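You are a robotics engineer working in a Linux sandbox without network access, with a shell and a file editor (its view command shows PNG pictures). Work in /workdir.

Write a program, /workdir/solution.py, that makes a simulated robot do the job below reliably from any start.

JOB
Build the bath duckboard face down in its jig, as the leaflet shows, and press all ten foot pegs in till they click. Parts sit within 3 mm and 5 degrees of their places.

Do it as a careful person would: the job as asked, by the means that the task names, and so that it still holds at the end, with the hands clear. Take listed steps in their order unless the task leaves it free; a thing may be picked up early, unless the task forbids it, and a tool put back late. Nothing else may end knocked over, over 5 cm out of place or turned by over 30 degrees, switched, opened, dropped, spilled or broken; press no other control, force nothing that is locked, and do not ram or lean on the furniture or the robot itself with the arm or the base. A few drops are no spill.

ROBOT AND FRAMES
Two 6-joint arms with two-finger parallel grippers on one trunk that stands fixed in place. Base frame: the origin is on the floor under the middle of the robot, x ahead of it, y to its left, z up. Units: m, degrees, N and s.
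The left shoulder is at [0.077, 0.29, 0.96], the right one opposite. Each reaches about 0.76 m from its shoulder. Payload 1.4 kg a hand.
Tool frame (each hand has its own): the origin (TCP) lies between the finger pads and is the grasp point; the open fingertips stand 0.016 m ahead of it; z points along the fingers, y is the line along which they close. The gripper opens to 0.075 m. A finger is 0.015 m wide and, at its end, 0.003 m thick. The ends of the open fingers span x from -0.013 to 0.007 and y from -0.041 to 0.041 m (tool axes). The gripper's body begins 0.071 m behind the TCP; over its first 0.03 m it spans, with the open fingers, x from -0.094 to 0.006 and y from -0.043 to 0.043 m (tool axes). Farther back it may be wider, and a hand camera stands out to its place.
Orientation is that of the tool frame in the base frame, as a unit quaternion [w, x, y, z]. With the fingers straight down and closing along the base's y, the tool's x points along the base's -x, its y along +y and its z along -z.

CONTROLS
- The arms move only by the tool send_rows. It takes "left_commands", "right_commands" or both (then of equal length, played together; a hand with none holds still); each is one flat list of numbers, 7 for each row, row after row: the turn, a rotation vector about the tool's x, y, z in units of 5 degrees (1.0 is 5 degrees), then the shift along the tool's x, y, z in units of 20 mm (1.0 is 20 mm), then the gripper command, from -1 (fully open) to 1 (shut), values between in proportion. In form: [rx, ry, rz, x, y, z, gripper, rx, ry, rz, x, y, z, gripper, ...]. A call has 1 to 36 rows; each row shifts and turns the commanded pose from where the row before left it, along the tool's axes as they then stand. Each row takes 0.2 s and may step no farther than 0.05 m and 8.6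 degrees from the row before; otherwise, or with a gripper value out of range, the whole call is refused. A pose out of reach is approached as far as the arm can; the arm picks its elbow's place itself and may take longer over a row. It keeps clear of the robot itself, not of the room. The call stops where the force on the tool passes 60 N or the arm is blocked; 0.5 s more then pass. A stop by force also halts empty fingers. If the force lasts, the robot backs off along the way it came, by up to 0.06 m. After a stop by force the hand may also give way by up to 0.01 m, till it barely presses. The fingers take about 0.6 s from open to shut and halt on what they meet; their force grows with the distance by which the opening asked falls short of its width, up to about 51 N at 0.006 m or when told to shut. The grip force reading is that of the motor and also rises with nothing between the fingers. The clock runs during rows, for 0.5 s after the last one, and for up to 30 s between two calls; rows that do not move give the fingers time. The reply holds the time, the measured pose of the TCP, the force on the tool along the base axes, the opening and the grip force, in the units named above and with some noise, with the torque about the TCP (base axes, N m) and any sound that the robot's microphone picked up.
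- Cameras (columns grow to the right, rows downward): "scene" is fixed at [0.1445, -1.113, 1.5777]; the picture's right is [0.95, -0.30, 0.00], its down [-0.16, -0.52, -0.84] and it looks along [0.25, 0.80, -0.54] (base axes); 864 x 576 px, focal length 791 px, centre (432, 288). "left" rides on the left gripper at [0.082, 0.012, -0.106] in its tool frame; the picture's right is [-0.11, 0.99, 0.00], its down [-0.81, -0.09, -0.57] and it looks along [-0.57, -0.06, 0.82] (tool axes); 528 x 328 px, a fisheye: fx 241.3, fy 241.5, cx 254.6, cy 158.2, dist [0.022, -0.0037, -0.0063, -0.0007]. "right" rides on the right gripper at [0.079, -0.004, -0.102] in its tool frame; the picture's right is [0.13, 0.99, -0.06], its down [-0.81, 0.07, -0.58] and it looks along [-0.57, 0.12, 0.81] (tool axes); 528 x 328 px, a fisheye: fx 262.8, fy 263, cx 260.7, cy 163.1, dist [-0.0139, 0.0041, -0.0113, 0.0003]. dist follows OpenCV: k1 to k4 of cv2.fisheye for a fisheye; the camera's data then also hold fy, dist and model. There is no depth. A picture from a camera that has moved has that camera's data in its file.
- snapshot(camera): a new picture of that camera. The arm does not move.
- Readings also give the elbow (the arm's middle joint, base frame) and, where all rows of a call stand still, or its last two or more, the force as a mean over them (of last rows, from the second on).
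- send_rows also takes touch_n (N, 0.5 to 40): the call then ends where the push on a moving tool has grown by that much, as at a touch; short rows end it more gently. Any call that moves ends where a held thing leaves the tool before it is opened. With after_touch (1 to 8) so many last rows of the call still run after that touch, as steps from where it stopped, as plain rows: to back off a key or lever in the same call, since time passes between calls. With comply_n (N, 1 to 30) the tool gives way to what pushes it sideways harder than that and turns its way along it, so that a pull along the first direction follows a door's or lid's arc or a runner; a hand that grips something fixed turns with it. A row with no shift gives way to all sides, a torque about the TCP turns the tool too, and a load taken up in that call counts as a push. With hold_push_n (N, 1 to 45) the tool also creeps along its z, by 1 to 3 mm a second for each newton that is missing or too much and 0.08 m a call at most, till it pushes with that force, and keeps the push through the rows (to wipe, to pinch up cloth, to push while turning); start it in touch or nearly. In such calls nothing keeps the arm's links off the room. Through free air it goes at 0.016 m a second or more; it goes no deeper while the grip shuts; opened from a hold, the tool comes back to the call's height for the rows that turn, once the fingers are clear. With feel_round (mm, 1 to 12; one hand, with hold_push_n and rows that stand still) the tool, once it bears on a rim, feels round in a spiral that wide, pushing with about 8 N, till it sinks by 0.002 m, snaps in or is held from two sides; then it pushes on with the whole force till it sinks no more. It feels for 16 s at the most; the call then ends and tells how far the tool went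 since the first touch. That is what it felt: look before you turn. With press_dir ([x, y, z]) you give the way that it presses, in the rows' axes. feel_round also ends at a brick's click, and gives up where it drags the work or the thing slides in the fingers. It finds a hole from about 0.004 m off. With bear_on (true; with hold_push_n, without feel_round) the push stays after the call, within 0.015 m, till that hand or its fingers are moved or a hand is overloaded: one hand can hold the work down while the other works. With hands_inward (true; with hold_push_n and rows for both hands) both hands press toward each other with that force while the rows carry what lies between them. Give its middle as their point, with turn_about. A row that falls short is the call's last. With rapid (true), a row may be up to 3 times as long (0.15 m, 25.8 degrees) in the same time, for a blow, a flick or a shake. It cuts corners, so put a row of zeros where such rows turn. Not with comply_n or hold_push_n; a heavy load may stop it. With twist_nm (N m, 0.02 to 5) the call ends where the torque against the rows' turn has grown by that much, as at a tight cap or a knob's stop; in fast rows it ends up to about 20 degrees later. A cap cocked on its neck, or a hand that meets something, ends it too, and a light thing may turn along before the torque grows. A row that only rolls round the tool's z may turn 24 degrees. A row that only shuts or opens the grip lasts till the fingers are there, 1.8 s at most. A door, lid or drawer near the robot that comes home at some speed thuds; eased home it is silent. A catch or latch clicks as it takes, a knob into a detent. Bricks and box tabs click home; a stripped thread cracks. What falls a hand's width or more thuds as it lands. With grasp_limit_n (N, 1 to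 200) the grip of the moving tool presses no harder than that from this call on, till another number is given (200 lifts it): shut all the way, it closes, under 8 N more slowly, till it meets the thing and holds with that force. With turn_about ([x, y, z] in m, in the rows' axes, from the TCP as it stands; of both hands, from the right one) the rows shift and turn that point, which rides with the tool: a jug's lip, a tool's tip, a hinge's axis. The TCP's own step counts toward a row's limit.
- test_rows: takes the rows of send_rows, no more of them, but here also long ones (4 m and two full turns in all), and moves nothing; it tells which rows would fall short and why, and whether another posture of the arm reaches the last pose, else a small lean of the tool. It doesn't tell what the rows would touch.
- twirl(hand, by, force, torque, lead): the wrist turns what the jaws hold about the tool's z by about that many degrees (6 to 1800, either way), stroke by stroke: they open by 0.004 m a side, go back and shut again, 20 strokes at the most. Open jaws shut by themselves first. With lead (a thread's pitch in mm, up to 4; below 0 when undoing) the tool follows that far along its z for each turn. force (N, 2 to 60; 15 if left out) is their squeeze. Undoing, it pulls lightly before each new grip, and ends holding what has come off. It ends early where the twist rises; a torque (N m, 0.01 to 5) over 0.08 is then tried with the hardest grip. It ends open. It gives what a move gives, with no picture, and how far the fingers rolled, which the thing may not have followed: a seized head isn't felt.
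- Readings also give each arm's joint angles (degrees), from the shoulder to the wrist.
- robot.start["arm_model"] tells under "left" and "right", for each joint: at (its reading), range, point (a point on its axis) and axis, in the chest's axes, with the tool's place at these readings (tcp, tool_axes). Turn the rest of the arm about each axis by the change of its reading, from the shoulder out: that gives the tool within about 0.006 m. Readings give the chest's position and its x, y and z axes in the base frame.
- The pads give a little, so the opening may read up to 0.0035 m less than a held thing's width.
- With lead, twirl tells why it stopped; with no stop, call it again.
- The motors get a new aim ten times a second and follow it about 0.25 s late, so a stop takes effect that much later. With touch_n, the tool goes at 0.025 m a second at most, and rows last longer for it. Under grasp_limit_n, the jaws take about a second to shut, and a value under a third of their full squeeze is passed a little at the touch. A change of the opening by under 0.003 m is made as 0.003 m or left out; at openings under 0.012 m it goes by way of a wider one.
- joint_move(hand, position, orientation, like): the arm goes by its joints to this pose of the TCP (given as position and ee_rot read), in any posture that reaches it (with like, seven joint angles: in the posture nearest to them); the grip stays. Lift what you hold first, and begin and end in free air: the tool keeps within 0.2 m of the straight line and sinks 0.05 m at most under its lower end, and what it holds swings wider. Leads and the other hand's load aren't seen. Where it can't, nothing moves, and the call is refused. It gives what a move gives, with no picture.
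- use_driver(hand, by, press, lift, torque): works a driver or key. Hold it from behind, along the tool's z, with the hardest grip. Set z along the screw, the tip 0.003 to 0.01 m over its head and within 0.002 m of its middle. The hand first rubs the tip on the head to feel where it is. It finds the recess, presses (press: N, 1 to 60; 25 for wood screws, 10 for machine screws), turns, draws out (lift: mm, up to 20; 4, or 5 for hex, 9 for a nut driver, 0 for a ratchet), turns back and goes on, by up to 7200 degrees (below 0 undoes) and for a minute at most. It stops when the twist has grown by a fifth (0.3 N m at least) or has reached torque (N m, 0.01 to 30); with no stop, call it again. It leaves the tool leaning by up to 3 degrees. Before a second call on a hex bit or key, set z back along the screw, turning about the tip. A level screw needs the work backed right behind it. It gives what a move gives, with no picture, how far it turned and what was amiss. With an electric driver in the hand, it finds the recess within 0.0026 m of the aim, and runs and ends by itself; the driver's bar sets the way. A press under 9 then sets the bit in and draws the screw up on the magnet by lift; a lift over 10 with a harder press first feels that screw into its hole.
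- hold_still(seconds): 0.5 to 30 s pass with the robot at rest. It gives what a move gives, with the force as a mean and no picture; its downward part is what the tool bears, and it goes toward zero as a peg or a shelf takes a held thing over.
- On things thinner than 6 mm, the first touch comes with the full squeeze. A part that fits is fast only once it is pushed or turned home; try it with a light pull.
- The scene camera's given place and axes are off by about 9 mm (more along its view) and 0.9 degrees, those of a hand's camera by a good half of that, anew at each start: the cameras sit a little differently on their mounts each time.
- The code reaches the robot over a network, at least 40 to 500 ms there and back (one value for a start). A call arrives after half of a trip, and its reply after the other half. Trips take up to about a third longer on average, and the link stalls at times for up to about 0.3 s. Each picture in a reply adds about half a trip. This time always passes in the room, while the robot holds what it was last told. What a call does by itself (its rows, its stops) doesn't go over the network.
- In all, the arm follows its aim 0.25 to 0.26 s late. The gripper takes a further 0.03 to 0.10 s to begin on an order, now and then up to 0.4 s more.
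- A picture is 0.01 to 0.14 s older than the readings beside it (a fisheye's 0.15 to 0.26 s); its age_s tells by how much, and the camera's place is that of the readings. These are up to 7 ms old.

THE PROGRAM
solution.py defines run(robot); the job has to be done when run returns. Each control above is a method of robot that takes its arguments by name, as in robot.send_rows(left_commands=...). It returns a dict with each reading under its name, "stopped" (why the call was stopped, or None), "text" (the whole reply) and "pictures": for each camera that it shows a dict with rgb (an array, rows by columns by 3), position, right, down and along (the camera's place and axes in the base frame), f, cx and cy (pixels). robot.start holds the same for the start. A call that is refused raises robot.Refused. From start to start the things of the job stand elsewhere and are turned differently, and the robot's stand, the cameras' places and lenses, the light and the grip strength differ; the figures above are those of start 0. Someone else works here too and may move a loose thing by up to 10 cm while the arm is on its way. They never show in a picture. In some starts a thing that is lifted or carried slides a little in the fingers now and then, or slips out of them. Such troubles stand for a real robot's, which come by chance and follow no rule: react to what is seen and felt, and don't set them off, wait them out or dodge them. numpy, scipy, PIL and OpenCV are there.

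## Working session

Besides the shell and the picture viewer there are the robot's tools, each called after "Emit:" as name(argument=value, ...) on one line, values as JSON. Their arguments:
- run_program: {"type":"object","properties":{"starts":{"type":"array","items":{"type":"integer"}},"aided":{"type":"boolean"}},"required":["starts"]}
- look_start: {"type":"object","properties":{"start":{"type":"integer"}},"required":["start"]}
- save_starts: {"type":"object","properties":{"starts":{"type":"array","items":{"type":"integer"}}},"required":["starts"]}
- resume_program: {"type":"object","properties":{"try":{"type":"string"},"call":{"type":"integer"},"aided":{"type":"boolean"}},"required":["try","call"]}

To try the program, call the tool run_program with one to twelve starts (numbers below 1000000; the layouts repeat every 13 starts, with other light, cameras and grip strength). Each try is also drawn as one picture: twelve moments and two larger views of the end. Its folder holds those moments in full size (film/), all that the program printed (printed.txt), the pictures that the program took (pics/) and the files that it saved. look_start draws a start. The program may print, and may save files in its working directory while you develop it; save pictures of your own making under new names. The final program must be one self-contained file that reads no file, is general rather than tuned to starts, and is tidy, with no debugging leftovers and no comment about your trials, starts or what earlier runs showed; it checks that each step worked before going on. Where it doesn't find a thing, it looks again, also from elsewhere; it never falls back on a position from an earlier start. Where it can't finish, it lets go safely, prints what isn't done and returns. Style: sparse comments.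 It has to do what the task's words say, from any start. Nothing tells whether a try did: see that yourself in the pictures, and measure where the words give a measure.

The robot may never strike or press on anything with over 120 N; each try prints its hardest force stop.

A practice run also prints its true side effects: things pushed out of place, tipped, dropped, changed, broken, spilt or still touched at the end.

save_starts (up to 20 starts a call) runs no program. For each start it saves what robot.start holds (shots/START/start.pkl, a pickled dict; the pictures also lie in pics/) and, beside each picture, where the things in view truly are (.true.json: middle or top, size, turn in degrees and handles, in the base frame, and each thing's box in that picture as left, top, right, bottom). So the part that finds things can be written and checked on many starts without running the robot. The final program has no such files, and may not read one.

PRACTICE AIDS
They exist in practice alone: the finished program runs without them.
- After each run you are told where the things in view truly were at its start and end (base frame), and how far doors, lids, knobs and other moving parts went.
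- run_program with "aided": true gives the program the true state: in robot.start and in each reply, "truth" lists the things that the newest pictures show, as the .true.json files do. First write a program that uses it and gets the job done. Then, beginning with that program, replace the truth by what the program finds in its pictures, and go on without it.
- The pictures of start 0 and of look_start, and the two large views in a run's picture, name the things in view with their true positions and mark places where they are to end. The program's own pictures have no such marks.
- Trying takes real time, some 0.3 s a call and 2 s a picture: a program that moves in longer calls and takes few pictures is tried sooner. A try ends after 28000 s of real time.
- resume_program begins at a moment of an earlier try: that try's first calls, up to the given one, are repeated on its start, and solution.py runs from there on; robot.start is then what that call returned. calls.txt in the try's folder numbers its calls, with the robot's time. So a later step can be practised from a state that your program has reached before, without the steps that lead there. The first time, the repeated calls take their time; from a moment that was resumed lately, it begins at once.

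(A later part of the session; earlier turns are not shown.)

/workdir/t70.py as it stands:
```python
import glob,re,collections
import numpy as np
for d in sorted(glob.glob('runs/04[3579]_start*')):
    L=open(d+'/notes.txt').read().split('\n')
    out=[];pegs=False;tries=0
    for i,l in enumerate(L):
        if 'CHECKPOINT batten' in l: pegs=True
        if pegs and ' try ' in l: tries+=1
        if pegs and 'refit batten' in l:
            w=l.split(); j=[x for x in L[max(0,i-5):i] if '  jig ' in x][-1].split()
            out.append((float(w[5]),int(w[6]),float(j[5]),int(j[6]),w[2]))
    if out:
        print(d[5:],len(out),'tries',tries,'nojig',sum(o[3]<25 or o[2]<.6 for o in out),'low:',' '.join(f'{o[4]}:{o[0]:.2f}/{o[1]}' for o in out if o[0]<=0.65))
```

Emit:
run_program(starts=[163,158,159,160,162,164,165,166])

```text
start 163: the program ran to its end; ended at 1654 s after 556 calls; force stops 0; side effects: none; picture: runs/050_start163/film.png
truly, at the start (base frame, m): duckboard jig middle [0.534, 0.099, 0.764], turned -95.0 degrees; cypress slat middle [0.525, 0.31, 0.755], turned 6.0 degrees; cypress slat middle [0.511, 0.364, 0.755], turned -178.0 degrees; cypress slat middle [0.519, 0.418, 0.755], turned -175.0 degrees; cypress slat middle [0.506, 0.483, 0.755], turned -3.0 degrees; cypress slat middle [0.424, 0.529, 0.755], turned -2.0 degrees; notched batten middle [0.286, -0.043, 0.749], turned -54.0 degrees; notched batten middle [0.535, -0.103, 0.757], turned 96.0 degrees; foot peg middle [0.414, -0.186, 0.767], turned -77.0 degrees; foot peg middle [0.438, -0.221, 0.768], turned -88.0 degrees; foot peg middle [0.44, -0.267, 0.768], turned 126.0 degrees; foot peg middle [0.481, -0.172, 0.768], turned 11.0 degrees; foot peg middle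 [0.483, -0.219, 0.768], turned 98.0 degrees; foot peg middle [0.485, -0.265, 0.768], turned -120.0 degrees; foot peg middle [0.64, -0.14, 0.757], turned 122.0 degrees; foot peg middle [0.608, -0.177, 0.757], turned 176.0 degrees
truly, at the end (base frame, m): duckboard jig middle [0.533, 0.099, 0.764], turned -95.0 degrees; cypress slat middle [0.533, 0.1, 0.765], turned -95.0 degrees; cypress slat middle [0.574, 0.096, 0.765], turned -95.0 degrees; cypress slat middle [0.492, 0.103, 0.765], turned 85.0 degrees; cypress slat middle [0.45, 0.107, 0.765], turned -95.0 degrees; cypress slat middle [0.616, 0.092, 0.765], turned 85.0 degrees; notched batten middle [0.539, 0.164, 0.777], turned 85.0 degrees; notched batten middle [0.527, 0.035, 0.777], turned 85.0 degrees; foot peg middle [0.61, 0.028, 0.78], turned -46.0 degrees; foot peg middle [0.569, 0.032, 0.78], turned -69.0 degrees; foot peg middle [0.444, 0.043, 0.78], turned 170.0 degrees; foot peg middle [0.622, 0.156, 0.78], turned 44.0 degrees; foot peg middle [0.486, 0.039, 0.78], turned 122.0 degrees; foot peg middle [0.527, 0.035, 0.78], turned 162.0 degrees; foot peg middle [0.455, 0.171, 0.78], turned 155.0 degrees; foot peg middle [0.497, 0.167, 0.78], turned 145.0 degrees
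The duckboard is built, and all ten pegs have clicked.

start 158: the program ran to its end; ended at 1574 s after 483 calls; force stops 0; side effects: none; picture: runs/050_start158/film.png
truly, at the start (base frame, m): duckboard jig middle [0.552, -0.106, 0.76], turned -98.0 degrees; cypress slat middle [0.556, 0.065, 0.752], turned 166.0 degrees; cypress slat middle [0.572, 0.126, 0.752], turned 164.0 degrees; cypress slat middle [0.6, 0.182, 0.752], turned -15.0 degrees; cypress slat middle [0.618, 0.235, 0.752], turned 167.0 degrees; cypress slat middle [0.623, 0.284, 0.752], turned 166.0 degrees; notched batten middle [0.409, -0.242, 0.754], turned -118.0 degrees; notched batten middle [0.464, -0.326, 0.754], turned 76.0 degrees; foot peg middle [0.362, -0.361, 0.764], turned 61.0 degrees; foot peg middle [0.351, -0.404, 0.764], turned -104.0 degrees; foot peg middle [0.32, -0.444, 0.764], turned 119.0 degrees; foot peg middle [0.405, -0.371, 0.764], turned 71.0 degrees; foot peg middle [0.394, -0.415, 0.764], turned -19.0 degrees; foot peg middle [0.383, -0.459, 0.764], turned 108.0 degrees; foot peg middle [0.435, -0.513, 0.753], turned -73.0 degrees; foot peg middle [0.41, -0.543, 0.746], turned -137.0 degrees
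truly, at the end (base frame, m): duckboard jig middle [0.551, -0.106, 0.76], turned -98.0 degrees; cypress slat middle [0.63, -0.117, 0.761], turned -98.0 degrees; cypress slat middle [0.59, -0.111, 0.761], turned 82.0 degrees; cypress slat middle [0.55, -0.105, 0.761], turned -98.0 degrees; cypress slat middle [0.471, -0.094, 0.761], turned 82.0 degrees; cypress slat middle [0.51, -0.1, 0.761], turned 82.0 degrees; notched batten middle [0.559, -0.044, 0.773], turned -98.0 degrees; notched batten middle [0.541, -0.167, 0.773], turned 82.0 degrees; foot peg middle [0.479, -0.032, 0.776], turned 106.0 degrees; foot peg middle [0.542, -0.167, 0.776], turned -75.0 degrees; foot peg middle [0.502, -0.162, 0.776], turned 169.0 degrees; foot peg middle [0.581, -0.173, 0.776], turned 95.0 degrees; foot peg middle [0.462, -0.156, 0.776], turned 10.0 degrees; foot peg middle [0.519, -0.038, 0.776], turned 157.0 degrees; foot peg middle [0.559, -0.043, 0.776], turned 101.0 degrees; foot peg middle [0.621, -0.179, 0.777], turned -177.0 degrees
The duckboard is built, and all ten pegs have clicked.

start 159: the program ran to its end; ended at 1266 s after 415 calls; force stops 0; side effects: none; picture: runs/050_start159/film.png
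truly, at the start (base frame, m): duckboard jig middle [0.531, 0.046, 0.76], turned -89.0 degrees; cypress slat middle [0.541, 0.241, 0.752], turned 178.0 degrees; cypress slat middle [0.541, 0.295, 0.752], turned 175.0 degrees; cypress slat middle [0.554, 0.354, 0.752], turned 175.0 degrees; cypress slat middle [0.543, 0.417, 0.752], turned -7.0 degrees; cypress slat middle [0.551, 0.47, 0.752], turned 172.0 degrees; notched batten middle [0.514, -0.129, 0.754], turned 93.0 degrees; notched batten middle [0.483, -0.18, 0.754], turned -89.0 degrees; foot peg middle [0.398, -0.23, 0.764], turned 77.0 degrees; foot peg middle [0.394, -0.277, 0.764], turned -137.0 degrees; foot peg middle [0.391, -0.323, 0.764], turned -61.0 degrees; foot peg middle [0.444, -0.234, 0.764], turned -13.0 degrees; foot peg middle [0.44, -0.28, 0.764], turned -65.0 degrees; foot peg middle [0.436, -0.327, 0.764], turned -20.0 degrees; foot peg middle [0.585, -0.232, 0.753], turned 87.0 degrees; foot peg middle [0.505, -0.367, 0.753], turned -154.0 degrees
truly, at the end (base frame, m): duckboard jig middle [0.531, 0.045, 0.76], turned -89.0 degrees; cypress slat middle [0.489, 0.045, 0.761], turned 91.0 degrees; cypress slat middle [0.531, 0.045, 0.761], turned 91.0 degrees; cypress slat middle [0.573, 0.046, 0.761], turned 91.0 degrees; cypress slat middle [0.614, 0.047, 0.761], turned -89.0 degrees; cypress slat middle [0.447, 0.044, 0.761], turned 91.0 degrees; notched batten middle [0.532, -0.019, 0.773], turned 91.0 degrees; notched batten middle [0.529, 0.11, 0.773], turned -89.0 degrees; foot peg middle [0.488, 0.109, 0.777], turned 111.0 degrees; foot peg middle [0.446, 0.109, 0.777], turned -89.0 degrees; foot peg middle [0.532, -0.019, 0.778], turned -26.0 degrees; foot peg middle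 [0.615, -0.018, 0.777], turned 6.0 degrees; foot peg middle [0.574, -0.018, 0.777], turned -35.0 degrees; foot peg middle [0.448, -0.02, 0.777], turned 20.0 degrees; foot peg middle [0.53, 0.11, 0.776], turned 148.0 degrees; foot peg middle [0.571, 0.111, 0.777], turned 170.0 degrees
The duckboard is built, and all ten pegs have clicked.

start 160: the program ran to its end; ended at 1414 s after 450 calls; force stops 0; side effects: none; picture: runs/050_start160/film.png
truly, at the start (base frame, m): duckboard jig middle [0.484, 0.167, 0.763], turned -84.0 degrees; cypress slat middle [0.459, 0.333, 0.755], turned 179.0 degrees; cypress slat middle [0.472, 0.397, 0.755], turned 10.0 degrees; cypress slat middle [0.449, 0.446, 0.755], turned -172.0 degrees; cypress slat middle [0.441, 0.502, 0.755], turned -178.0 degrees; cypress slat middle [0.404, 0.556, 0.755], turned 3.0 degrees; notched batten middle [0.498, 0.001, 0.757], turned 96.0 degrees; notched batten middle [0.516, -0.045, 0.757], turned 97.0 degrees; foot peg middle [0.44, -0.121, 0.767], turned 165.0 degrees; foot peg middle [0.446, -0.164, 0.767], turned -111.0 degrees; foot peg middle [0.459, -0.227, 0.767], turned 173.0 degrees; foot peg middle [0.469, -0.085, 0.756], turned 67.0 degrees; foot peg middle [0.489, -0.158, 0.767], turned 158.0 degrees; foot peg middle [0.495, -0.201, 0.767], turned 79.0 degrees; foot peg middle [0.652, -0.082, 0.756], turned -174.0 degrees; foot peg middle [0.652, -0.132, 0.756], turned 117.0 degrees
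truly, at the end (base frame, m): duckboard jig middle [0.483, 0.167, 0.763], turned -84.0 degrees; cypress slat middle [0.561, 0.175, 0.764], turned 96.0 degrees; cypress slat middle [0.482, 0.167, 0.764], turned -84.0 degrees; cypress slat middle [0.522, 0.171, 0.764], turned 96.0 degrees; cypress slat middle [0.444, 0.162, 0.764], turned 96.0 degrees; cypress slat middle [0.404, 0.158, 0.764], turned -84.0 degrees; notched batten middle [0.489, 0.106, 0.775], turned 96.0 degrees; notched batten middle [0.476, 0.227, 0.775], turned 96.0 degrees; foot peg middle [0.437, 0.223, 0.778], turned -156.0 degrees; foot peg middle [0.398, 0.218, 0.778], turned -76.0 degrees; foot peg middle [0.411, 0.097, 0.78], turned 131.0 degrees; foot peg middle [0.476, 0.227, 0.778], turned -135.0 degrees; foot peg middle [0.489, 0.106, 0.779], turned -177.0 degrees; foot peg middle [0.45, 0.102, 0.779], turned 108.0 degrees; foot peg middle [0.528, 0.11, 0.778], turned -148.0 degrees; foot peg middle [0.515, 0.231, 0.778], turned -158.0 degrees
The duckboard is built, and all ten pegs have clicked.

start 162: the program ran to its end; ended at 1534 s after 489 calls; force stops 0; side effects: none; picture: runs/050_start162/film.png
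truly, at the start (base frame, m): duckboard jig middle [0.512, 0.114, 0.753], turned -84.0 degrees; cypress slat middle [0.495, 0.279, 0.745], turned -180.0 degrees; cypress slat middle [0.517, 0.338, 0.745], turned 178.0 degrees; cypress slat middle [0.489, 0.402, 0.745], turned -180.0 degrees; cypress slat middle [0.498, 0.449, 0.745], turned 180.0 degrees; cypress slat middle [0.491, 0.502, 0.745], turned -178.0 degrees; notched batten middle [0.518, -0.056, 0.747], turned 92.0 degrees; notched batten middle [0.529, -0.097, 0.747], turned -85.0 degrees; foot peg middle [0.431, -0.163, 0.757], turned 97.0 degrees; foot peg middle [0.433, -0.207, 0.757], turned -81.0 degrees; foot peg middle [0.435, -0.251, 0.757], turned -88.0 degrees; foot peg middle [0.474, -0.162, 0.757], turned -51.0 degrees; foot peg middle [0.476, -0.205, 0.757], turned 176.0 degrees; foot peg middle [0.478, -0.249, 0.757], turned -88.0 degrees; foot peg middle [0.652, -0.142, 0.746], turned 171.0 degrees; foot peg middle [0.548, -0.33, 0.739], turned -29.0 degrees
truly, at the end (base frame, m): duckboard jig middle [0.502, 0.105, 0.753], turned -83.0 degrees; cypress slat middle [0.541, 0.109, 0.754], turned 97.0 degrees; cypress slat middle [0.58, 0.114, 0.754], turned 97.0 degrees; cypress slat middle [0.463, 0.1, 0.754], turned 97.0 degrees; cypress slat middle [0.502, 0.105, 0.754], turned 97.0 degrees; cypress slat middle [0.424, 0.095, 0.754], turned 97.0 degrees; notched batten middle [0.495, 0.165, 0.765], turned 97.0 degrees; notched batten middle [0.509, 0.045, 0.765], turned -83.0 degrees; foot peg middle [0.456, 0.16, 0.769], turned 132.0 degrees; foot peg middle [0.509, 0.045, 0.769], turned -61.0 degrees; foot peg middle [0.548, 0.049, 0.769], turned -63.0 degrees; foot peg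 middle [0.47, 0.04, 0.769], turned -34.0 degrees; foot peg middle [0.431, 0.035, 0.769], turned -160.0 degrees; foot peg middle [0.417, 0.156, 0.769], turned -43.0 degrees; foot peg middle [0.587, 0.054, 0.769], turned -134.0 degrees; foot peg middle [0.573, 0.174, 0.768], turned 163.0 degrees
The duckboard is built, and all ten pegs have clicked.

start 164: the program ran to its end; ended at 1652 s after 542 calls; force stops 0; side effects: none; picture: runs/050_start164/film.png
truly, at the start (base frame, m): duckboard jig middle [0.5, 0.181, 0.753], turned -85.0 degrees; cypress slat middle [0.446, 0.358, 0.745], turned -165.0 degrees; cypress slat middle [0.437, 0.414, 0.745], turned 10.0 degrees; cypress slat middle [0.434, 0.462, 0.745], turned -169.0 degrees; cypress slat middle [0.417, 0.522, 0.745], turned -168.0 degrees; cypress slat middle [0.412, 0.585, 0.745], turned -172.0 degrees; notched batten middle [0.495, -0.005, 0.747], turned 100.0 degrees; notched batten middle [0.304, 0.027, 0.739], turned 175.0 degrees; foot peg middle [0.418, -0.107, 0.758], turned 4.0 degrees; foot peg middle [0.425, -0.152, 0.758], turned 70.0 degrees; foot peg middle [0.431, -0.196, 0.758], turned -159.0 degrees; foot peg middle [0.462, -0.101, 0.758], turned -141.0 degrees; foot peg middle [0.468, -0.145, 0.758], turned -130.0 degrees; foot peg middle [0.475, -0.19, 0.758], turned 155.0 degrees; foot peg middle [0.648, -0.087, 0.747], turned 69.0 degrees; foot peg middle [0.587, -0.05, 0.747], turned -45.0 degrees
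truly, at the end (base frame, m): duckboard jig middle [0.499, 0.181, 0.753], turned -85.0 degrees; cypress slat middle [0.418, 0.174, 0.755], turned 95.0 degrees; cypress slat middle [0.538, 0.184, 0.755], turned -85.0 degrees; cypress slat middle [0.578, 0.188, 0.755], turned -85.0 degrees; cypress slat middle [0.458, 0.177, 0.755], turned 95.0 degrees; cypress slat middle [0.498, 0.181, 0.755], turned 95.0 degrees; notched batten middle [0.492, 0.243, 0.766], turned 95.0 degrees; notched batten middle [0.503, 0.119, 0.766], turned -85.0 degrees; foot peg middle [0.503, 0.119, 0.769], turned 35.0 degrees; foot peg middle [0.583, 0.126, 0.769], turned 101.0 degrees; foot peg middle [0.463, 0.115, 0.77], turned -134.0 degrees; foot peg middle [0.413, 0.236, 0.769], turned -111.0 degrees; foot peg middle [0.453, 0.239, 0.77], turned -101.0 degrees; foot peg middle [0.423, 0.112, 0.77], turned -175.0 degrees; foot peg middle [0.493, 0.243, 0.77], turned 180.0 degrees; foot peg middle [0.543, 0.122, 0.769], turned -128.0 degrees
The duckboard is built, and all ten pegs have clicked.

start 165: the program ran to its end; ended at 1405 s after 446 calls; force stops 0; side effects: none; picture: runs/050_start165/film.png
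truly, at the start (base frame, m): duckboard jig middle [0.559, 0.102, 0.754], turned -163.0 degrees; cypress slat middle [0.536, 0.286, 0.745], turned -173.0 degrees; cypress slat middle [0.538, 0.338, 0.745], turned -176.0 degrees; cypress slat middle [0.536, 0.396, 0.745], turned -177.0 degrees; cypress slat middle [0.531, 0.449, 0.745], turned -174.0 degrees; cypress slat middle [0.519, 0.502, 0.745], turned -172.0 degrees; notched batten middle [0.584, -0.081, 0.747], turned 104.0 degrees; notched batten middle [0.588, -0.145, 0.747], turned 100.0 degrees; foot peg middle [0.516, -0.199, 0.758], turned 69.0 degrees; foot peg middle [0.522, -0.245, 0.758], turned -104.0 degrees; foot peg middle [0.529, -0.291, 0.758], turned -81.0 degrees; foot peg middle [0.56, -0.193, 0.758], turned 80.0 degrees; foot peg middle [0.567, -0.238, 0.758], turned -58.0 degrees; foot peg middle [0.574, -0.284, 0.758], turned -96.0 degrees; foot peg middle [0.706, -0.238, 0.747], turned -31.0 degrees; foot peg middle [0.635, -0.302, 0.747], turned 169.0 degrees
truly, at the end (base frame, m): duckboard jig middle [0.558, 0.102, 0.754], turned -163.0 degrees; cypress slat middle [0.581, 0.023, 0.755], turned -163.0 degrees; cypress slat middle [0.569, 0.063, 0.755], turned -163.0 degrees; cypress slat middle [0.533, 0.182, 0.755], turned -163.0 degrees; cypress slat middle [0.557, 0.102, 0.755], turned -163.0 degrees; cypress slat middle [0.545, 0.142, 0.755], turned -163.0 degrees; notched batten middle [0.496, 0.084, 0.767], turned -163.0 degrees; notched batten middle [0.618, 0.121, 0.767], turned -163.0 degrees; foot peg middle [0.595, 0.2, 0.771], turned 109.0 degrees; foot peg middle [0.508, 0.044, 0.771], turned -76.0 degrees; foot peg middle [0.472, 0.163, 0.77], turned -31.0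 degrees; foot peg middle [0.484, 0.123, 0.771], turned 115.0 degrees; foot peg middle [0.52, 0.005, 0.771], turned -34.0 degrees; foot peg middle [0.496, 0.084, 0.771], turned -57.0 degrees; foot peg middle [0.63, 0.081, 0.771], turned 176.0 degrees; foot peg middle [0.606, 0.161, 0.77], turned 177.0 degrees
The duckboard is built, and all ten pegs have clicked.

start 166: the program ran to its end; ended at 1293 s after 414 calls; force stops 0; side effects: none; picture: runs/050_start166/film.png
truly, at the start (base frame, m): duckboard jig middle [0.533, 0.249, 0.759], turned -67.0 degrees; cypress slat middle [0.48, 0.435, 0.751], turned -173.0 degrees; cypress slat middle [0.426, 0.477, 0.751], turned -167.0 degrees; cypress slat middle [0.484, 0.553, 0.751], turned -174.0 degrees; cypress slat middle [0.468, 0.599, 0.751], turned -173.0 degrees; cypress slat middle [0.45, 0.657, 0.751], turned -175.0 degrees; notched batten middle [0.376, 0.178, 0.749], turned 5.0 degrees; notched batten middle [0.535, 0.029, 0.753], turned 96.0 degrees; foot peg middle [0.443, -0.036, 0.764], turned 64.0 degrees; foot peg middle [0.449, -0.081, 0.764], turned -83.0 degrees; foot peg middle [0.454, -0.126, 0.764], turned -8.0 degrees; foot peg middle [0.487, -0.031, 0.764], turned -81.0 degrees; foot peg middle [0.493, -0.076, 0.764], turned 70.0 degrees; foot peg middle [0.487, -0.142, 0.764], turned 41.0 degrees; foot peg middle [0.613, -0.054, 0.753], turned 148.0 degrees; foot peg middle [0.542, -0.143, 0.753], turned -95.0 degrees
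truly, at the end (base frame, m): duckboard jig middle [0.533, 0.249, 0.759], turned -67.0 degrees; cypress slat middle [0.57, 0.265, 0.761], turned 113.0 degrees; cypress slat middle [0.607, 0.281, 0.761], turned -67.0 degrees; cypress slat middle [0.532, 0.249, 0.761], turned 113.0 degrees; cypress slat middle [0.495, 0.233, 0.761], turned 113.0 degrees; cypress slat middle [0.457, 0.218, 0.761], turned 113.0 degrees; notched batten middle [0.557, 0.191, 0.772], turned 113.0 degrees; notched batten middle [0.507, 0.307, 0.772], turned 113.0 degrees; foot peg middle [0.47, 0.291, 0.775], turned 100.0 degrees; foot peg middle [0.433, 0.276, 0.775], turned -40.0 degrees; foot peg middle [0.545, 0.323, 0.775], turned 37.0 degrees; foot peg middle [0.557, 0.191, 0.776], turned -55.0 degrees; foot peg middle [0.508, 0.307, 0.775], turned 108.0 degrees; foot peg middle [0.583, 0.339, 0.775], turned 102.0 degrees; foot peg middle [0.481, 0.16, 0.775], turned 133.0 degrees; foot peg middle [0.632, 0.223, 0.775], turned -178.0 degrees
The duckboard is built, and all ten pegs have clicked.
```

```bash
cd /workdir; cp -r src src_050; python sm.py 050 163 158 159 160 162 164 165 166 | cut -c1-1700; python t70.py 2>/dev/null | head -0; sed -i 's/04\[3579\]/05[0-9]/' t70.py; python t70.py
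```

```text
== 163 MOVED  | c51 s0l 4 m4 z-0.2 | c70 s1l 2 m3 z-0.3 | c86 s2l 0 m3 z-0.7 | c104 s3l 0 m2 z-0.1 | c118 s4l 0 m3 z-0.0 | c136 b1l 0 m4 z-0.1 | c155 b0r 1 m4 z0.4 | c191 p72 Ul t35 l0 o32>4 w15 x10 snap15 z-0.8 | c246 p77 Ul t40 l0 o32>5 w15 x1 snap15 z1.4 | c262 p80 Ur t35 l0 o32>3 w15 x1 snap15 z-0.6 | c280 p83 Ur t20 l0 o32>0 w15 FAILED the peg did not go into its hole 15.60 
 c366 p91 Ur t20 l0 o32>0 w15 x1 snap15 z-1.7 | c382 p94 Ur t25 l0 o32>1 w15 x1 snap15 z0.0 | c398 p97 Ll t-30 l0 o32>2 w15 x1 snap15 z0.6 | c417 p100 Lr t30 l0 o32>lay-by w15 | c433 p102 Ll t-30 l0 o32>6 w15 x1 snap15 z0.2 | c450 p105 Lr t25 l0 o32>lay-by w15 | c467 p107 Ll t-25 l0 o32>8 w15 x1 snap15 z0.4 | c483 p110 Lr t25 l-8 o32>lay-by w15 | c501 p112 Ll t-35 l0 o32>7 w15 x1 snap15 z-0.1 | c518 p115 Lr t40 l8 o32>lay-by w17 | c536 p117 Ll t-35 l-8 o32>9 w15 x2 snap15 z1.3
== 158 MOVED  | c51 s0r 6 m2 z-0.1 | c66 s1l 0 | c79 s1r 2 m2 z-0.0 | c95 s2l 0 | c108 s2r 0 m3 z0.1 | c126 s3l 3 m6 z-0.9 | c149 s4l 1 m4 z-0.3 | c169 b1r 1 m4 z0.8 | c191 b0r 0 m3 z-0.0 | c221 p73 Lr t-5 l0 o32>lay-by w16 | c237 p75 Lr t15 l0 o32>lay-by w15 | c253 p77 Lr t15 l0 o32>lay-by w14 | c271 p79 Lr t-35 l0 o32>0 w14 x1 snap15 z-0.1 | c289 p82 Lr t-35 l0 o32>1 w14 x1 snap15 z0.8 | c306 p85 Ur t20 l0 o32>8 w14 x1 snap15 z0.4 | c322 p88 Ur t20 l0 o32>6 w14 x3 snap15 z-1.7 | c346 p91 Ur t20 l0 o32>4 w14 x3 snap15 z-1.8 | c370 p94 Ur t20 l0 o32>7 w14 x2 snap15 z-1.6 | c390 p97 Ur t20 l0 o32>3 w14 x2 snap15 z-1.2 | c411 p100 Ur t20 l0 o32>9 w14 x2 snap15 z-0.3 | c431 p103 Ll t-30 l0 o32>2 w15 x1 snap19 z-1.2 | c450 p106 Lr t15 l0 o32>lay-by w14 | c465 p108 Lr t-35 l0 o32>5 w14 x1 snap15 z0.9
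== 159 MOVED  | c57 s4l 6 m3 z-0.5 | c77 s3l 3 m2 z0.8 | c93 s2l 1 m3 z-0.6 | c109 s1l 0 m2 z-0.8 | c125 s0l 0 m2 z-0.2 | c141 b1r 1 m3 z0.5 | c160 b0r 3 m2 z0.6 | c190 p69 Ur t40 l0 o32>4 w15 x1 snap19 z0.1 | c208 p72 Ur t35 l0 o32>3 w15 x1 snap15 z-0.0 | c224 p75 Ur t25 l0 o32>2 w15 x1 snap15 z0.9 | c240 p78 Ur t20 l0 o32>1 w15 x1 snap19 z-0.9 | c257 p81 Ur t20 l0 o32>0 w15 x2 snap19 z-1.5 | c278 p84 Ur t30 l0 o32>5 w15 x1 snap19 z-0.4 | c295 p87 Ur t35 l0 o32>6 w15 x1 snap15 z0.9 | c312 p90 Lr t20 l0 o32>lay-by w15 | c327 p92 Ll t-35 l0 o32>9 w15 x1 snap15 z0.6 | c345 p95 Lr t20 l-8 o32>lay-by w15 | c362 p97 Ll t-35 l0 o32>7 w15 x1 snap15 z-0.0 | c380 p100 Lr t35 l8 o20>lay-by w6 | c397 p102 Ll t-35 l0 o32>8 w15 x1 snap19 z0.4
== 160 MOVED  | c53 s4l 0 m2 z-0.8 | c67 s3l 0 m2 z-0.2 | c81 s2l 0 m2 z-0.2 | c95 s1l 0 m3 z-0.3 | c111 s0l 0 m2 z-0.2 | c127 b1l 1 m2 z-0.7 | c142 b0l 1 m3 z0.1 | c183 p66 Ul t25 l0 o32>6 w14 x1 snap15 z-0.7 | c199 p69 Ur t20 l0 o32>0 w14 x2 snap19 z1.6 | c221 p72 Ur t30 l0 o32>1 w14 x1 snap15 z0.1 | c237 p75 Ul t35 l0 o32>5 w14 x1 snap15 z0.3 | c256 p78 Ur t35 l0 o32>2 w14 x1 snap15 z-0.6 | c274 p81 Lr t20 l0 o32>lay-by w14 | c289 p83 Ll t-30 l0 o32>9 w14 x1 snap15 z0.3 | c307 p86 Lr t40 l0 o32>lay-by w14 | c326 p88 Ll t-35 l0 o32>8 w14 x2 snap15 z0.4 | c347 p91 Lr t10 l-8 o20>lay-by w5 | c364 p93 Ll t-30 l0 o32>7 w14 x2 snap15 z0.0 | c385 p96 Lr t38 l16 o32>lay-by w16 | c401 p98 Lr t-35 l0 o32>3 w14 x1 snap15 z-0.7 | c417 p101 Lr t30 l0 o26>lay-by w8 | c430 p103 Lr t-30 l0 o32>4 w14 x2 snap15 z0.0
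== 162 MOVED  | c51 s4l 2 m2 z-0.6 | c67 s3l 1 m3 z-1.4 | c83 s2l 0 m3 z-0.6 | c99 s1l 0 m2 z-1.0 | c113 s0l 0 m2 z-0.5 | c129 b1r 1 m4 z0.7 | c152 b0l 1 m18 z0.3 | c222 p85 Ur t20 l0 o32>0 w14 x1 snap24 z-1.6 | c241 p88 Ur t20 l0 o32>1 w14 x1 snap24 z-1.1 | c260 p91 Ur t30 l0 o32>2 w14 x2 snap24 z-0.8 | c284 p94 Ul t30 l0 o32>6 w14 x1 snap24 z-0.9 | c305 p97 Ur t35 l0 o32>3 w14 x1 snap24 z-0.6 | c326 p100 Ur t35 l0 o32>5 w14 x1 snap24 z1.1 | c345 p103 Lr t-35 l8 o32>4 w14 x1 snap24 z-0.9 | c366 p106 Lr t20 l0 o32>lay-by w14 | c385 p109 Ll t-35 l0 o32>9 w14 x3 snap22 z-0.4 | c412 p112 Lr t20 l0 o32>lay-by w14 | c428 p114 Lr t-35 l0 o32>8 w14 x2 snap24 z-0.6 | c450 p117 Lr t30 l0 o32>lay-by w14 | c465 p119 Ll t-35 l0 o32>7 w14 x2 snap22 z-0.0
== 164 MOVED  | c48 s4l 0 m4 z-0.7 | c66 s3l 0 m3 z-0.6 | c82 s2l 0 m2 z0.0 | c96 s1l 0 m2 z-0.2 | c110 s0l 0 m2 z-0.6 | c126 b1l 0 m2 z-0.2 | c140 b0l 0 m2 z0.6 | c170 p64 Ul t20 l0 o32>7 w14 x4 snap22 z-3.0 | c202 p67 Ur t25 l0 o32>9 w14 x6 snap22 z-3.2 | c243 p71 Ul t30 l0 o32>0 w14 x4 snap22 z-1.3 | c275 p74 Ur t30 l0 o32>8 w14 x5 snap22 z-2.1 | c312 p78 Ul t30 l0 o32>5 w14 x4 snap24 z-2.6 | c345 p81 Ul t35 l0 o32>1 w14 x10 snap24 z-0.4 | c403 p86 Lr t-33 l-16 o32>6 w14 x1 snap27 z-1.5 | c427 p89 Lr t15 l0 o32>lay-by w14 | c442 p91 Ll t-35 l0 o32>3 w14 x1 snap27 z-0.3 | c465 p94 Lr t40 l0 o32>lay-by w14 | c482 p96 Ll t-35 l0 o32>4 w14 x1 snap24 z-0.5 | c504 p99 Lr t35 l-8 o32>lay-by w14 | c522 p101 Ll t-35 l0 o32>2 w14 x1 snap19 z0.1
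== 165 MOVED  | c52 s0l 2 m2 z-0.4 | c66 s1l 1 m2 z-0.6 | c80 s2l 0 m3 z-0.7 | c96 s3l 0 m2 z-1.0 | c110 s4l 0 m2 z-0.4 | c126 b1r 0 | c139 b1l 3 m2 z-0.1 | c155 b0r 3 m2 z0.5 | c185 p63 Ur t30 l0 o32>5 w15 x2 snap15 z-1.0 | c205 p66 Ur t35 l0 o32>6 w15 x1 snap19 z-0.4 | c222 p69 Ur t35 l0 o32>7 w15 x1 snap15 z-0.0 | c238 p72 Ur t35 l0 o32>8 w15 x1 snap19 z-0.4 | c255 p75 Ur t40 l0 o32>9 w15 x1 snap19 z0.1 | c272 p78 Ul t50 l0 o32>4 w15 x1 snap19 z0.1 | c292 p81 Lr t33 l-16 o26>lay-by w0 FAILED the fingers did not close on the peg 0.00 
 c303 p83 Lr t30 l8 o20>lay-by w12 | c319 p85 Ll t-35 l0 o32>3 w15 x1 snap19 z0.5 | c337 p88 Lr t40 l0 o46>lay-by w30 | c356 p90 Ll t-35 l0 o32>2 w15 x1 snap19 z0.8 | c374 p93 Lr t36 l24 o20>lay-by w6 | c392 p95 Ll t-35 l0 o32>0 w15 x1 snap15 z0.4 | c409 p98 Lr t44 l8 o26>lay-by w9 | c428 p100 Ll t-35 l0 o32>1 w15 x1 snap15 z0.7
== 166 MOVED  | c51 s4l 1 m2 z-0.6 | c66 s3l 0 m3 z-0.2 | c82 s2l 0 m2 z-0.1 | c96 s1l 0 m3 z-0.2 | c112 s0l 0 m3 z-0.5 | c130 b1l 0 m3 z0.2 | c149 b0l 1 m2 z0.1 | c181 p67 Ul t20 l0 o32>1 w14 x1 snap22 z-0.2 | c202 p70 Ul t20 l0 o32>0 w14 x1 snap19 z-0.1 | c219 p73 Ul t20 l0 o32>7 w14 x1 snap19 z-0.9 | c236 p76 Ul t30 l0 o32>2 w14 x1 snap22 z-1.2 | c254 p79 Ul t30 l0 o32>3 w14 x1 snap19 z-1.1 | c271 p82 Ul t35 l0 o32>4 w14 x1 snap19 z-0.6 | c288 p85 Lr t-35 l0 o32>8 w14 x1 snap19 z-0.8 | c308 p88 Ll t44 l-8 o32>lay-by w14 | c325 p90 Ll t-35 l0 o32>6 w14 x1 snap19 z-0.8 | c343 p93 Lr t10 l8 o20>lay-by w5 | c360 p95 Ll t-35 l0 o32>5 w14 x2 snap19 z-0.7 | c380 p98 Lr t35 l0 o26>lay-by w8 | c395 p100 Lr t-35 l0 o32>9 w14 x1 snap19 z-0.5
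050_start158 20 tries 17 nojig 0 low: 
050_start159 20 tries 11 nojig 0 low: 
050_start160 20 tries 14 nojig 0 low: 
050_start162 20 tries 15 nojig 0 low: 
050_start163 28 tries 38 nojig 0 low: 
050_start164 24 tries 37 nojig 0 low: 
050_start165 20 tries 11 nojig 0 low: 
050_start166 20 tries 11 nojig 0 low: 
```

View /workdir/runs/050_start162/film.png

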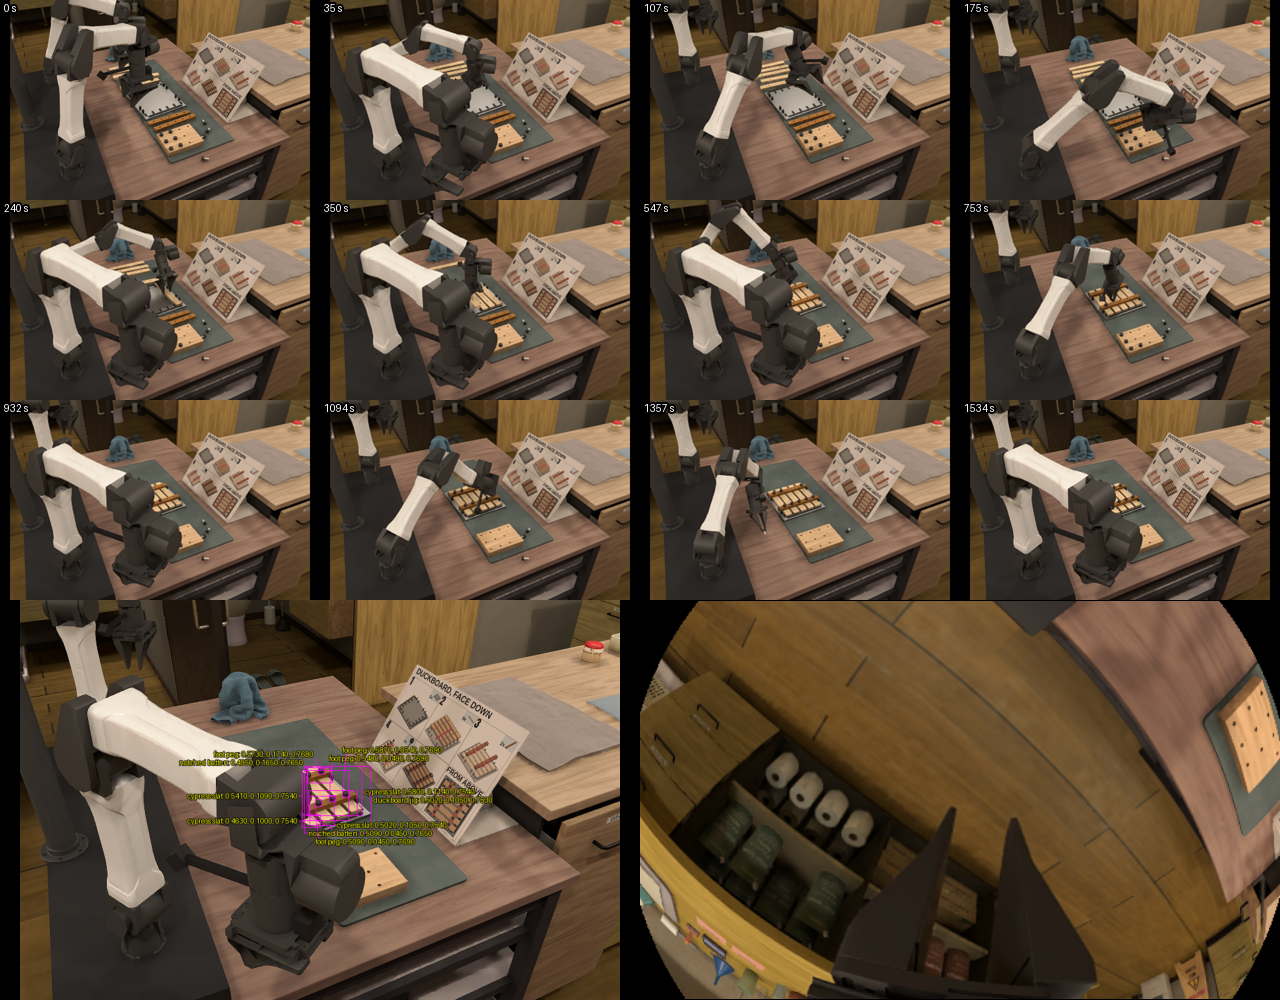

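```bash
cd /workdir && awk '{c=substr($1,2)+0} c>=191 && c<=240 || c>=280 && c<=380' runs/050_start163/notes.txt | grep -E 'try|hold|deeper|refit|put|HOP|grasp|drawn|jig [lr].* [0-9]{2,3} \[' | cut -d' ' -f1,3- | cut -c1-130
```

```text
c191 p72   refit block 0.97 33 [-0.00 0.05 0.13 -0.51 2.2 0.18]
c191 p72 HOP U [406.8 -181.9 784.7] left tilt 35.00 lean 0.00 open 32.00 4
c195 p73   refit peg 0.61 34 [1.5 -2.9 -0.00 -3.8 -2.1 -2.6]
c197 p73 at grasp [0.00 -0.35 0.08 -3.0 0.00 -2.0] dz 3.34
c198 p73 hold [7.4 0.00 17.4] 35.75
c199 p73 drawn [0.47 -0.26 33.0]
c199 p73 put 0.00 tilt 35.75 lean 0.00 q [-27.4 59.5 57.2 23.1 -0.41 0.93]
c201 p73   jig left 0.67 33 [0.06 -0.08 0.27 1.8 -0.14 -0.69] 2.16
c201 p73   jig left 0.76 119 [0.01 -0.08 0.36 1.5 -0.13 -1.0] 2.95
c201 p74   refit peg 0.70 30 [1.2 0.00 0.00 1.3 0.69 0.11]
c201 p74   refit batten 1.00 44 [-0.00 0.00 0.03 0.21 0.60 -0.07]
c201 p74 hold [6.2 0.80 18.1] 35.75
c201 p74 put 0.01 tilt 35.74 lean 0.00 q [-26.8 59.3 58.0 22.7 -1.5 0.52]
c203 p74   jig left 0.52 14 [0.22 0.05 -0.13 -0.94 1.2 -0.95] 3.84
c203 p74   jig left 0.87 125 [0.25 0.01 -0.19 -1.5 2.4 -0.83] 10.31
c203 p75   refit peg 0.72 31 [0.13 -0.01 -0.00 0.00 0.02 -0.03]
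c203 p75   refit peg 0.76 32 [0.36 -0.05 -0.00 0.37 -0.11 -0.11]
c203 p75   refit batten 0.96 53 [-0.00 -0.02 -0.04 -0.03 -0.06 -0.03]
c203 p75 hold [6.2 0.83 18.1] 35.74
c204 p75 try [0.00 0.00] [1.0 0.00] above [0.21 2.7 9.5] landed [1.7 -0.14 -1.4]
c207 p75 try [-2.0 0.00] [1.0 -0.09] above [-4.1 -0.21 7.4] landed [-1.8 -0.40 -2.5]
c208 p75 deeper [-3.2 -1.4 -4.4]
c211 p75 try [-0.50 1.0] [1.0 -0.33] above [-2.1 0.57 6.9] landed [0.90 1.2 -3.2]
c212 p75 deeper [-1.3 0.34 -5.1]
c215 p75 try [3.5 0.00] [1.0 -0.19] above [4.1 0.24 11.2] landed [4.5 -0.86 -2.9]
c216 p75 deeper [3.5 -1.5 -4.7]
c219 p75   jig left 0.63 32 [0.11 0.04 -0.06 -0.93 0.70 -0.10] 0.66
c219 p75   jig left 0.88 135 [0.03 0.02 -0.10 -1.2 1.2 -0.11] 1.89
c219 p76   refit peg 0.74 32 [0.00 0.42 -0.00 -0.07 -0.20 0.05]
c219 p76   refit peg 0.86 37 [0.48 0.41 -0.00 -0.63 -0.25 0.39]
c219 p76   refit batten 0.95 52 [-0.00 -0.03 -0.03 0.63 0.12 0.14]
c219 p76 hold [6.3 0.63 18.0] 36.17
c220 p76 try [-3.5 0.50] [1.0 -0.71] above [-5.1 2.5 5.6] landed [-2.9 1.5 -3.2]
c221 p76 deeper [-4.1 -0.07 -4.9]
c224 p76 try [0.50 -1.5] [1.0 -0.10] above [-1.1 -1.8 5.9] landed [0.82 -2.4 -3.0]
c225 p76 deeper [-0.97 -3.2 -5.4]
c228 p76 try [-4.0 -0.50] [1.0 -0.64] above [-4.2 -0.23 5.2] landed [-3.0 0.19 -4.6]
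c229 p76 deeper [-3.8 -1.2 -6.9]
c232 p76 try [3.5 1.0] [1.0 -0.23] above [2.1 1.6 7.9] landed [4.1 -0.36 -2.7]
c233 p76 deeper [3.4 -1.4 -5.5]
c236 p76   jig left 0.61 25 [-0.00 -0.05 -0.07 -0.05 -0.01 -0.15] 0.15
c236 p76   jig left 0.90 129 [-0.06 -0.01 -0.05 -0.16 -0.32 -0.60] 0.73
c236 p77   refit peg 0.93 40 [-0.10 0.43 -0.00 -0.01 -0.24 0.17]
c236 p77   refit batten 0.94 46 [-0.00 0.02 0.02 0.14 0.18 -0.00]
c236 p77 hold [6.2 0.38 17.9] 36.60
c237 p77 try [3.0 1.5] [1.0 -1.0] above [-2.6 -0.33 -0.07] landed [4.1 1.6 -2.2]
c238 p77 deeper [2.4 0.20 -4.3]
c280 p83 HOP U [479.6 -260.9 784.6] right tilt 20.00 lean 0.00 open 32.00 0
c282 p83   jig right 0.53 33 [-0.03 0.01 -0.02 -0.41 -0.28 -0.33] 0.15
c282 p83   jig right 0.77 96 [0.01 -0.11 -0.09 0.70 -0.57 1.3] 0.90
c282 p84   refit peg 1.00 23 [-0.24 -0.49 -0.00 -0.13 -2.4 -1.7]
c284 p84 at grasp [-0.14 0.25 -0.21 0.43 0.61 -0.82] dz 0.63
c285 p84 hold [2.0 0.00 15.5] 20.06
c286 p84 drawn [-0.07 0.19 36.5]
c286 p84 put 0.00 tilt 20.06 lean 0.00 q [42.3 52.0 68.7 38.3 -0.32 -0.27]
c288 p84   jig right 0.73 90 [-0.01 0.01 -0.01 0.11 -0.47 0.14] 0.25
c288 p85   refit peg 0.84 26 [-0.07 1.8 0.00 0.90 -0.08 0.75]
c288 p85   refit batten 0.97 71 [0.00 -0.02 0.08 -0.10 -0.40 -0.03]
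c288 p85 hold [1.0 -0.09 15.1] 21.88
c288 p85 put 0.00 tilt 21.88 lean 0.00 q [42.3 50.0 72.9 34.2 -0.37 -0.32]
c290 p85   jig right 0.73 89 [-0.05 0.02 -0.03 -0.49 -0.68 0.07] 0.51
c290 p86   refit peg 0.91 30 [0.15 0.26 -0.00 0.01 0.08 -0.05]
c290 p86   refit batten 0.99 69 [0.00 0.01 -0.01 -0.03 -0.17 -0.09]
c290 p86 hold [1.0 0.00 15.1] 22.14
c291 p86 try [0.00 0.00] [1.0 0.00] above [0.15 2.0 7.9] landed [-0.07 0.85 -1.7]
c292 p86 deeper [-0.79 2.2 -2.7]
c295 p86 try [1.0 -0.50] [1.0 0.51] above [0.63 -2.0 8.9] landed [0.96 -0.96 -1.5]
c298 p86 try [-2.0 0.00] [1.0 0.23] above [-2.3 -0.41 9.2] landed [-2.5 0.61 -1.6]
c299 p86 deeper [-3.3 -0.04 -2.7]
c302 p86 try [2.5 0.50] [1.0 0.60] above [1.4 0.74 6.8] landed [1.3 0.58 -1.8]
c303 p86 deeper [0.51 1.4 -2.5]
c306 p86   jig right 0.71 85 [-0.06 0.01 0.10 0.45 0.20 -0.03] 0.27
c306 p87   refit peg 0.81 26 [0.09 0.19 0.00 0.03 0.08 -0.01]
c306 p87   refit peg 0.84 27 [0.26 -0.12 0.00 1.6 -0.02 -1.3]
c306 p87   refit batten 0.98 64 [0.00 0.03 -0.04 0.04 0.13 0.06]
c306 p87 hold [1.0 0.09 15.1] 22.33
c307 p87 try [-1.0 -0.50] [1.0 0.65] above [-2.6 -0.96 6.9] landed [-1.8 -0.71 -1.3]
c310 p87 try [3.5 0.00] [1.0 0.53] above [2.6 0.24 7.2] landed [2.6 -0.47 -1.8]
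c311 p87 deeper [2.1 -0.20 -2.3]
c314 p87 try [4.0 0.50] [1.0 0.24] above [2.2 -1.4 7.0] landed [3.0 0.15 -1.8]
c315 p87 deeper [2.0 -0.90 -2.6]
c318 p87 try [-4.5 0.00] [1.0 0.03] above [-6.3 -0.31 5.9] landed [-5.3 0.55 -1.6]
c319 p87 deeper [-6.0 0.08 -2.5]
c322 p87   jig right 0.70 90 [0.01 -0.02 -0.03 -0.13 -0.32 -0.11] 0.14
c322 p88   refit peg 0.72 23 [0.07 -0.08 0.00 0.05 0.07 0.01]
c322 p88   refit peg 0.97 34 [-0.53 9.3 0.00 -1.6 0.05 1.3]
c322 p88   refit batten 1.00 58 [-0.00 0.02 -0.03 0.30 0.21 0.15]
c322 p88 hold [2.7 0.17 13.0] 31.58
c323 p88 try [-0.50 -0.50] [1.0 0.36] above [-10.0 -0.10 7.3] landed [-4.8 -0.44 -1.2]
c326 p88 try [-0.50 -0.50] [1.0 0.40] above [-2.6 0.04 6.0] landed [-0.28 0.37 -0.13]
c329 p88 try [5.0 0.00] [1.0 0.92] above [3.9 -1.2 7.2] landed [5.4 -0.78 -0.07]
c332 p88 try [-0.50 -2.0] [1.0 0.45] above [0.17 -2.5 9.1] landed [0.16 -1.8 -0.29]
c335 p88   jig right 0.69 77 [-0.05 -0.02 0.05 0.49 -0.09 0.47] 0.23
c335 p89   refit peg 0.68 23 [-0.07 -0.32 -0.00 0.01 -0.09 0.05]
c335 p89   refit peg 0.85 28 [0.78 -8.1 0.00 3.1 -0.04 -1.9]
c335 p89   refit batten 1.00 71 [-0.00 0.01 0.01 0.51 0.17 0.13]
c335 p89 hold [0.34 0.09 16.5] 23.16
c336 p89 try [3.0 2.0] [1.0 0.59] above [8.9 3.0 4.5] landed [5.6 3.2 -1.4]
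c339 p89 try [-3.0 -1.5] [1.0 1.3] above [-4.4 -3.9 7.2] landed [-3.4 -3.1 -3.2]
c340 p89 deeper [-3.9 -3.3 -3.9]
c343 p89 try [-2.0 2.0] [1.0 0.33] above [-2.9 1.2 6.0] landed [-1.4 1.4 -3.0]
c344 p89 deeper [-2.2 1.8 -3.9]
c347 p89 try [4.5 1.0] [1.0 -0.01] above [2.9 1.8 6.1] landed [4.0 1.1 -3.0]
c348 p89 deeper [3.3 1.5 -4.0]
c351 p89   jig right 0.70 88 [-0.01 -0.03 0.07 0.66 0.47 0.28] 0.31
c351 p90   refit peg 0.81 26 [0.02 -0.52 0.00 0.08 0.03 0.02]
c351 p90   refit peg 0.84 27 [0.25 0.17 0.00 1.1 0.00 -0.93]
c351 p90   refit batten 1.00 65 [-0.00 0.00 0.00 -0.03 -0.14 -0.10]
c351 p90 hold [0.21 0.12 16.6] 22.64
c352 p90 try [-3.0 -1.0] [1.0 0.03] above [-4.1 -0.99 6.6] landed [-2.4 -0.87 -3.1]
c353 p90 deeper [-3.2 -0.52 -3.9]
c356 p90 try [3.0 -2.5] [1.0 0.11] above [2.5 -2.0 10.2] landed [2.9 -2.4 -3.0]
c357 p90 deeper [2.1 -3.3 -4.0]
c359 p90 put 20.20 tilt -40.54 lean -25.00 q [26.6 70.1 67.5 77.9 28.6 8.2]
c366 p90   jig right 0.64 50 [-0.12 0.03 0.00 0.27 -0.73 0.73] 0.50
c366 p91   refit block 0.93 13 [-0.02 0.00 0.27 -0.16 -1.6 0.07]
c366 p91 HOP U [433.8 -263.2 784.7] right tilt 20.00 lean 0.00 open 32.00 0
c368 p91   jig right 0.62 45 [-0.10 0.04 0.06 -0.23 0.01 -0.35] 0.38
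c368 p92   refit peg 1.00 23 [-0.22 -0.72 -0.00 -0.17 -1.2 -1.3]
c370 p92 at grasp [0.02 0.16 -0.02 0.03 -0.61 -0.21] dz 0.19
c371 p92 hold [2.5 0.00 15.1] 19.89
c372 p92 drawn [1.5 -0.14 38.4]
c372 p92 put 0.00 tilt 19.89 lean 0.00 q [42.2 52.5 67.7 38.9 -0.34 -0.44]
c374 p92   jig right 0.66 81 [0.04 0.02 0.10 0.52 0.52 0.08] 0.34
c374 p93   refit peg 0.77 24 [-0.05 1.1 0.00 0.37 0.01 1.1]
c374 p93   refit batten 0.99 73 [-0.00 0.00 -0.02 0.20 0.22 0.08]
c374 p93 hold [1.9 0.01 14.1] 21.01
c374 p93 put 0.06 tilt 21.01 lean 0.00 q [42.1 51.4 70.1 36.4 1.6 -5.3]
c376 p93   jig right 0.65 75 [-0.04 0.03 -0.21 -1.3 -1.5 0.08] 2.92
c376 p94   refit peg 0.61 20 [0.03 0.75 -0.00 -0.05 0.09 -0.03]
c376 p94   refit peg 0.76 25 [-0.20 0.55 0.00 1.1 0.35 -1.6]
c376 p94   refit batten 0.98 64 [-0.01 -0.00 -0.00 0.07 -0.31 -0.12]
c376 p94 hold [1.4 0.34 16.0] 21.56
c377 p94 try [0.00 0.00] [1.0 0.00] above [-2.1 0.29 2.9] landed [-0.86 -0.40 -6.5]
c378 p94 deeper [-2.0 0.03 -14.7]
```

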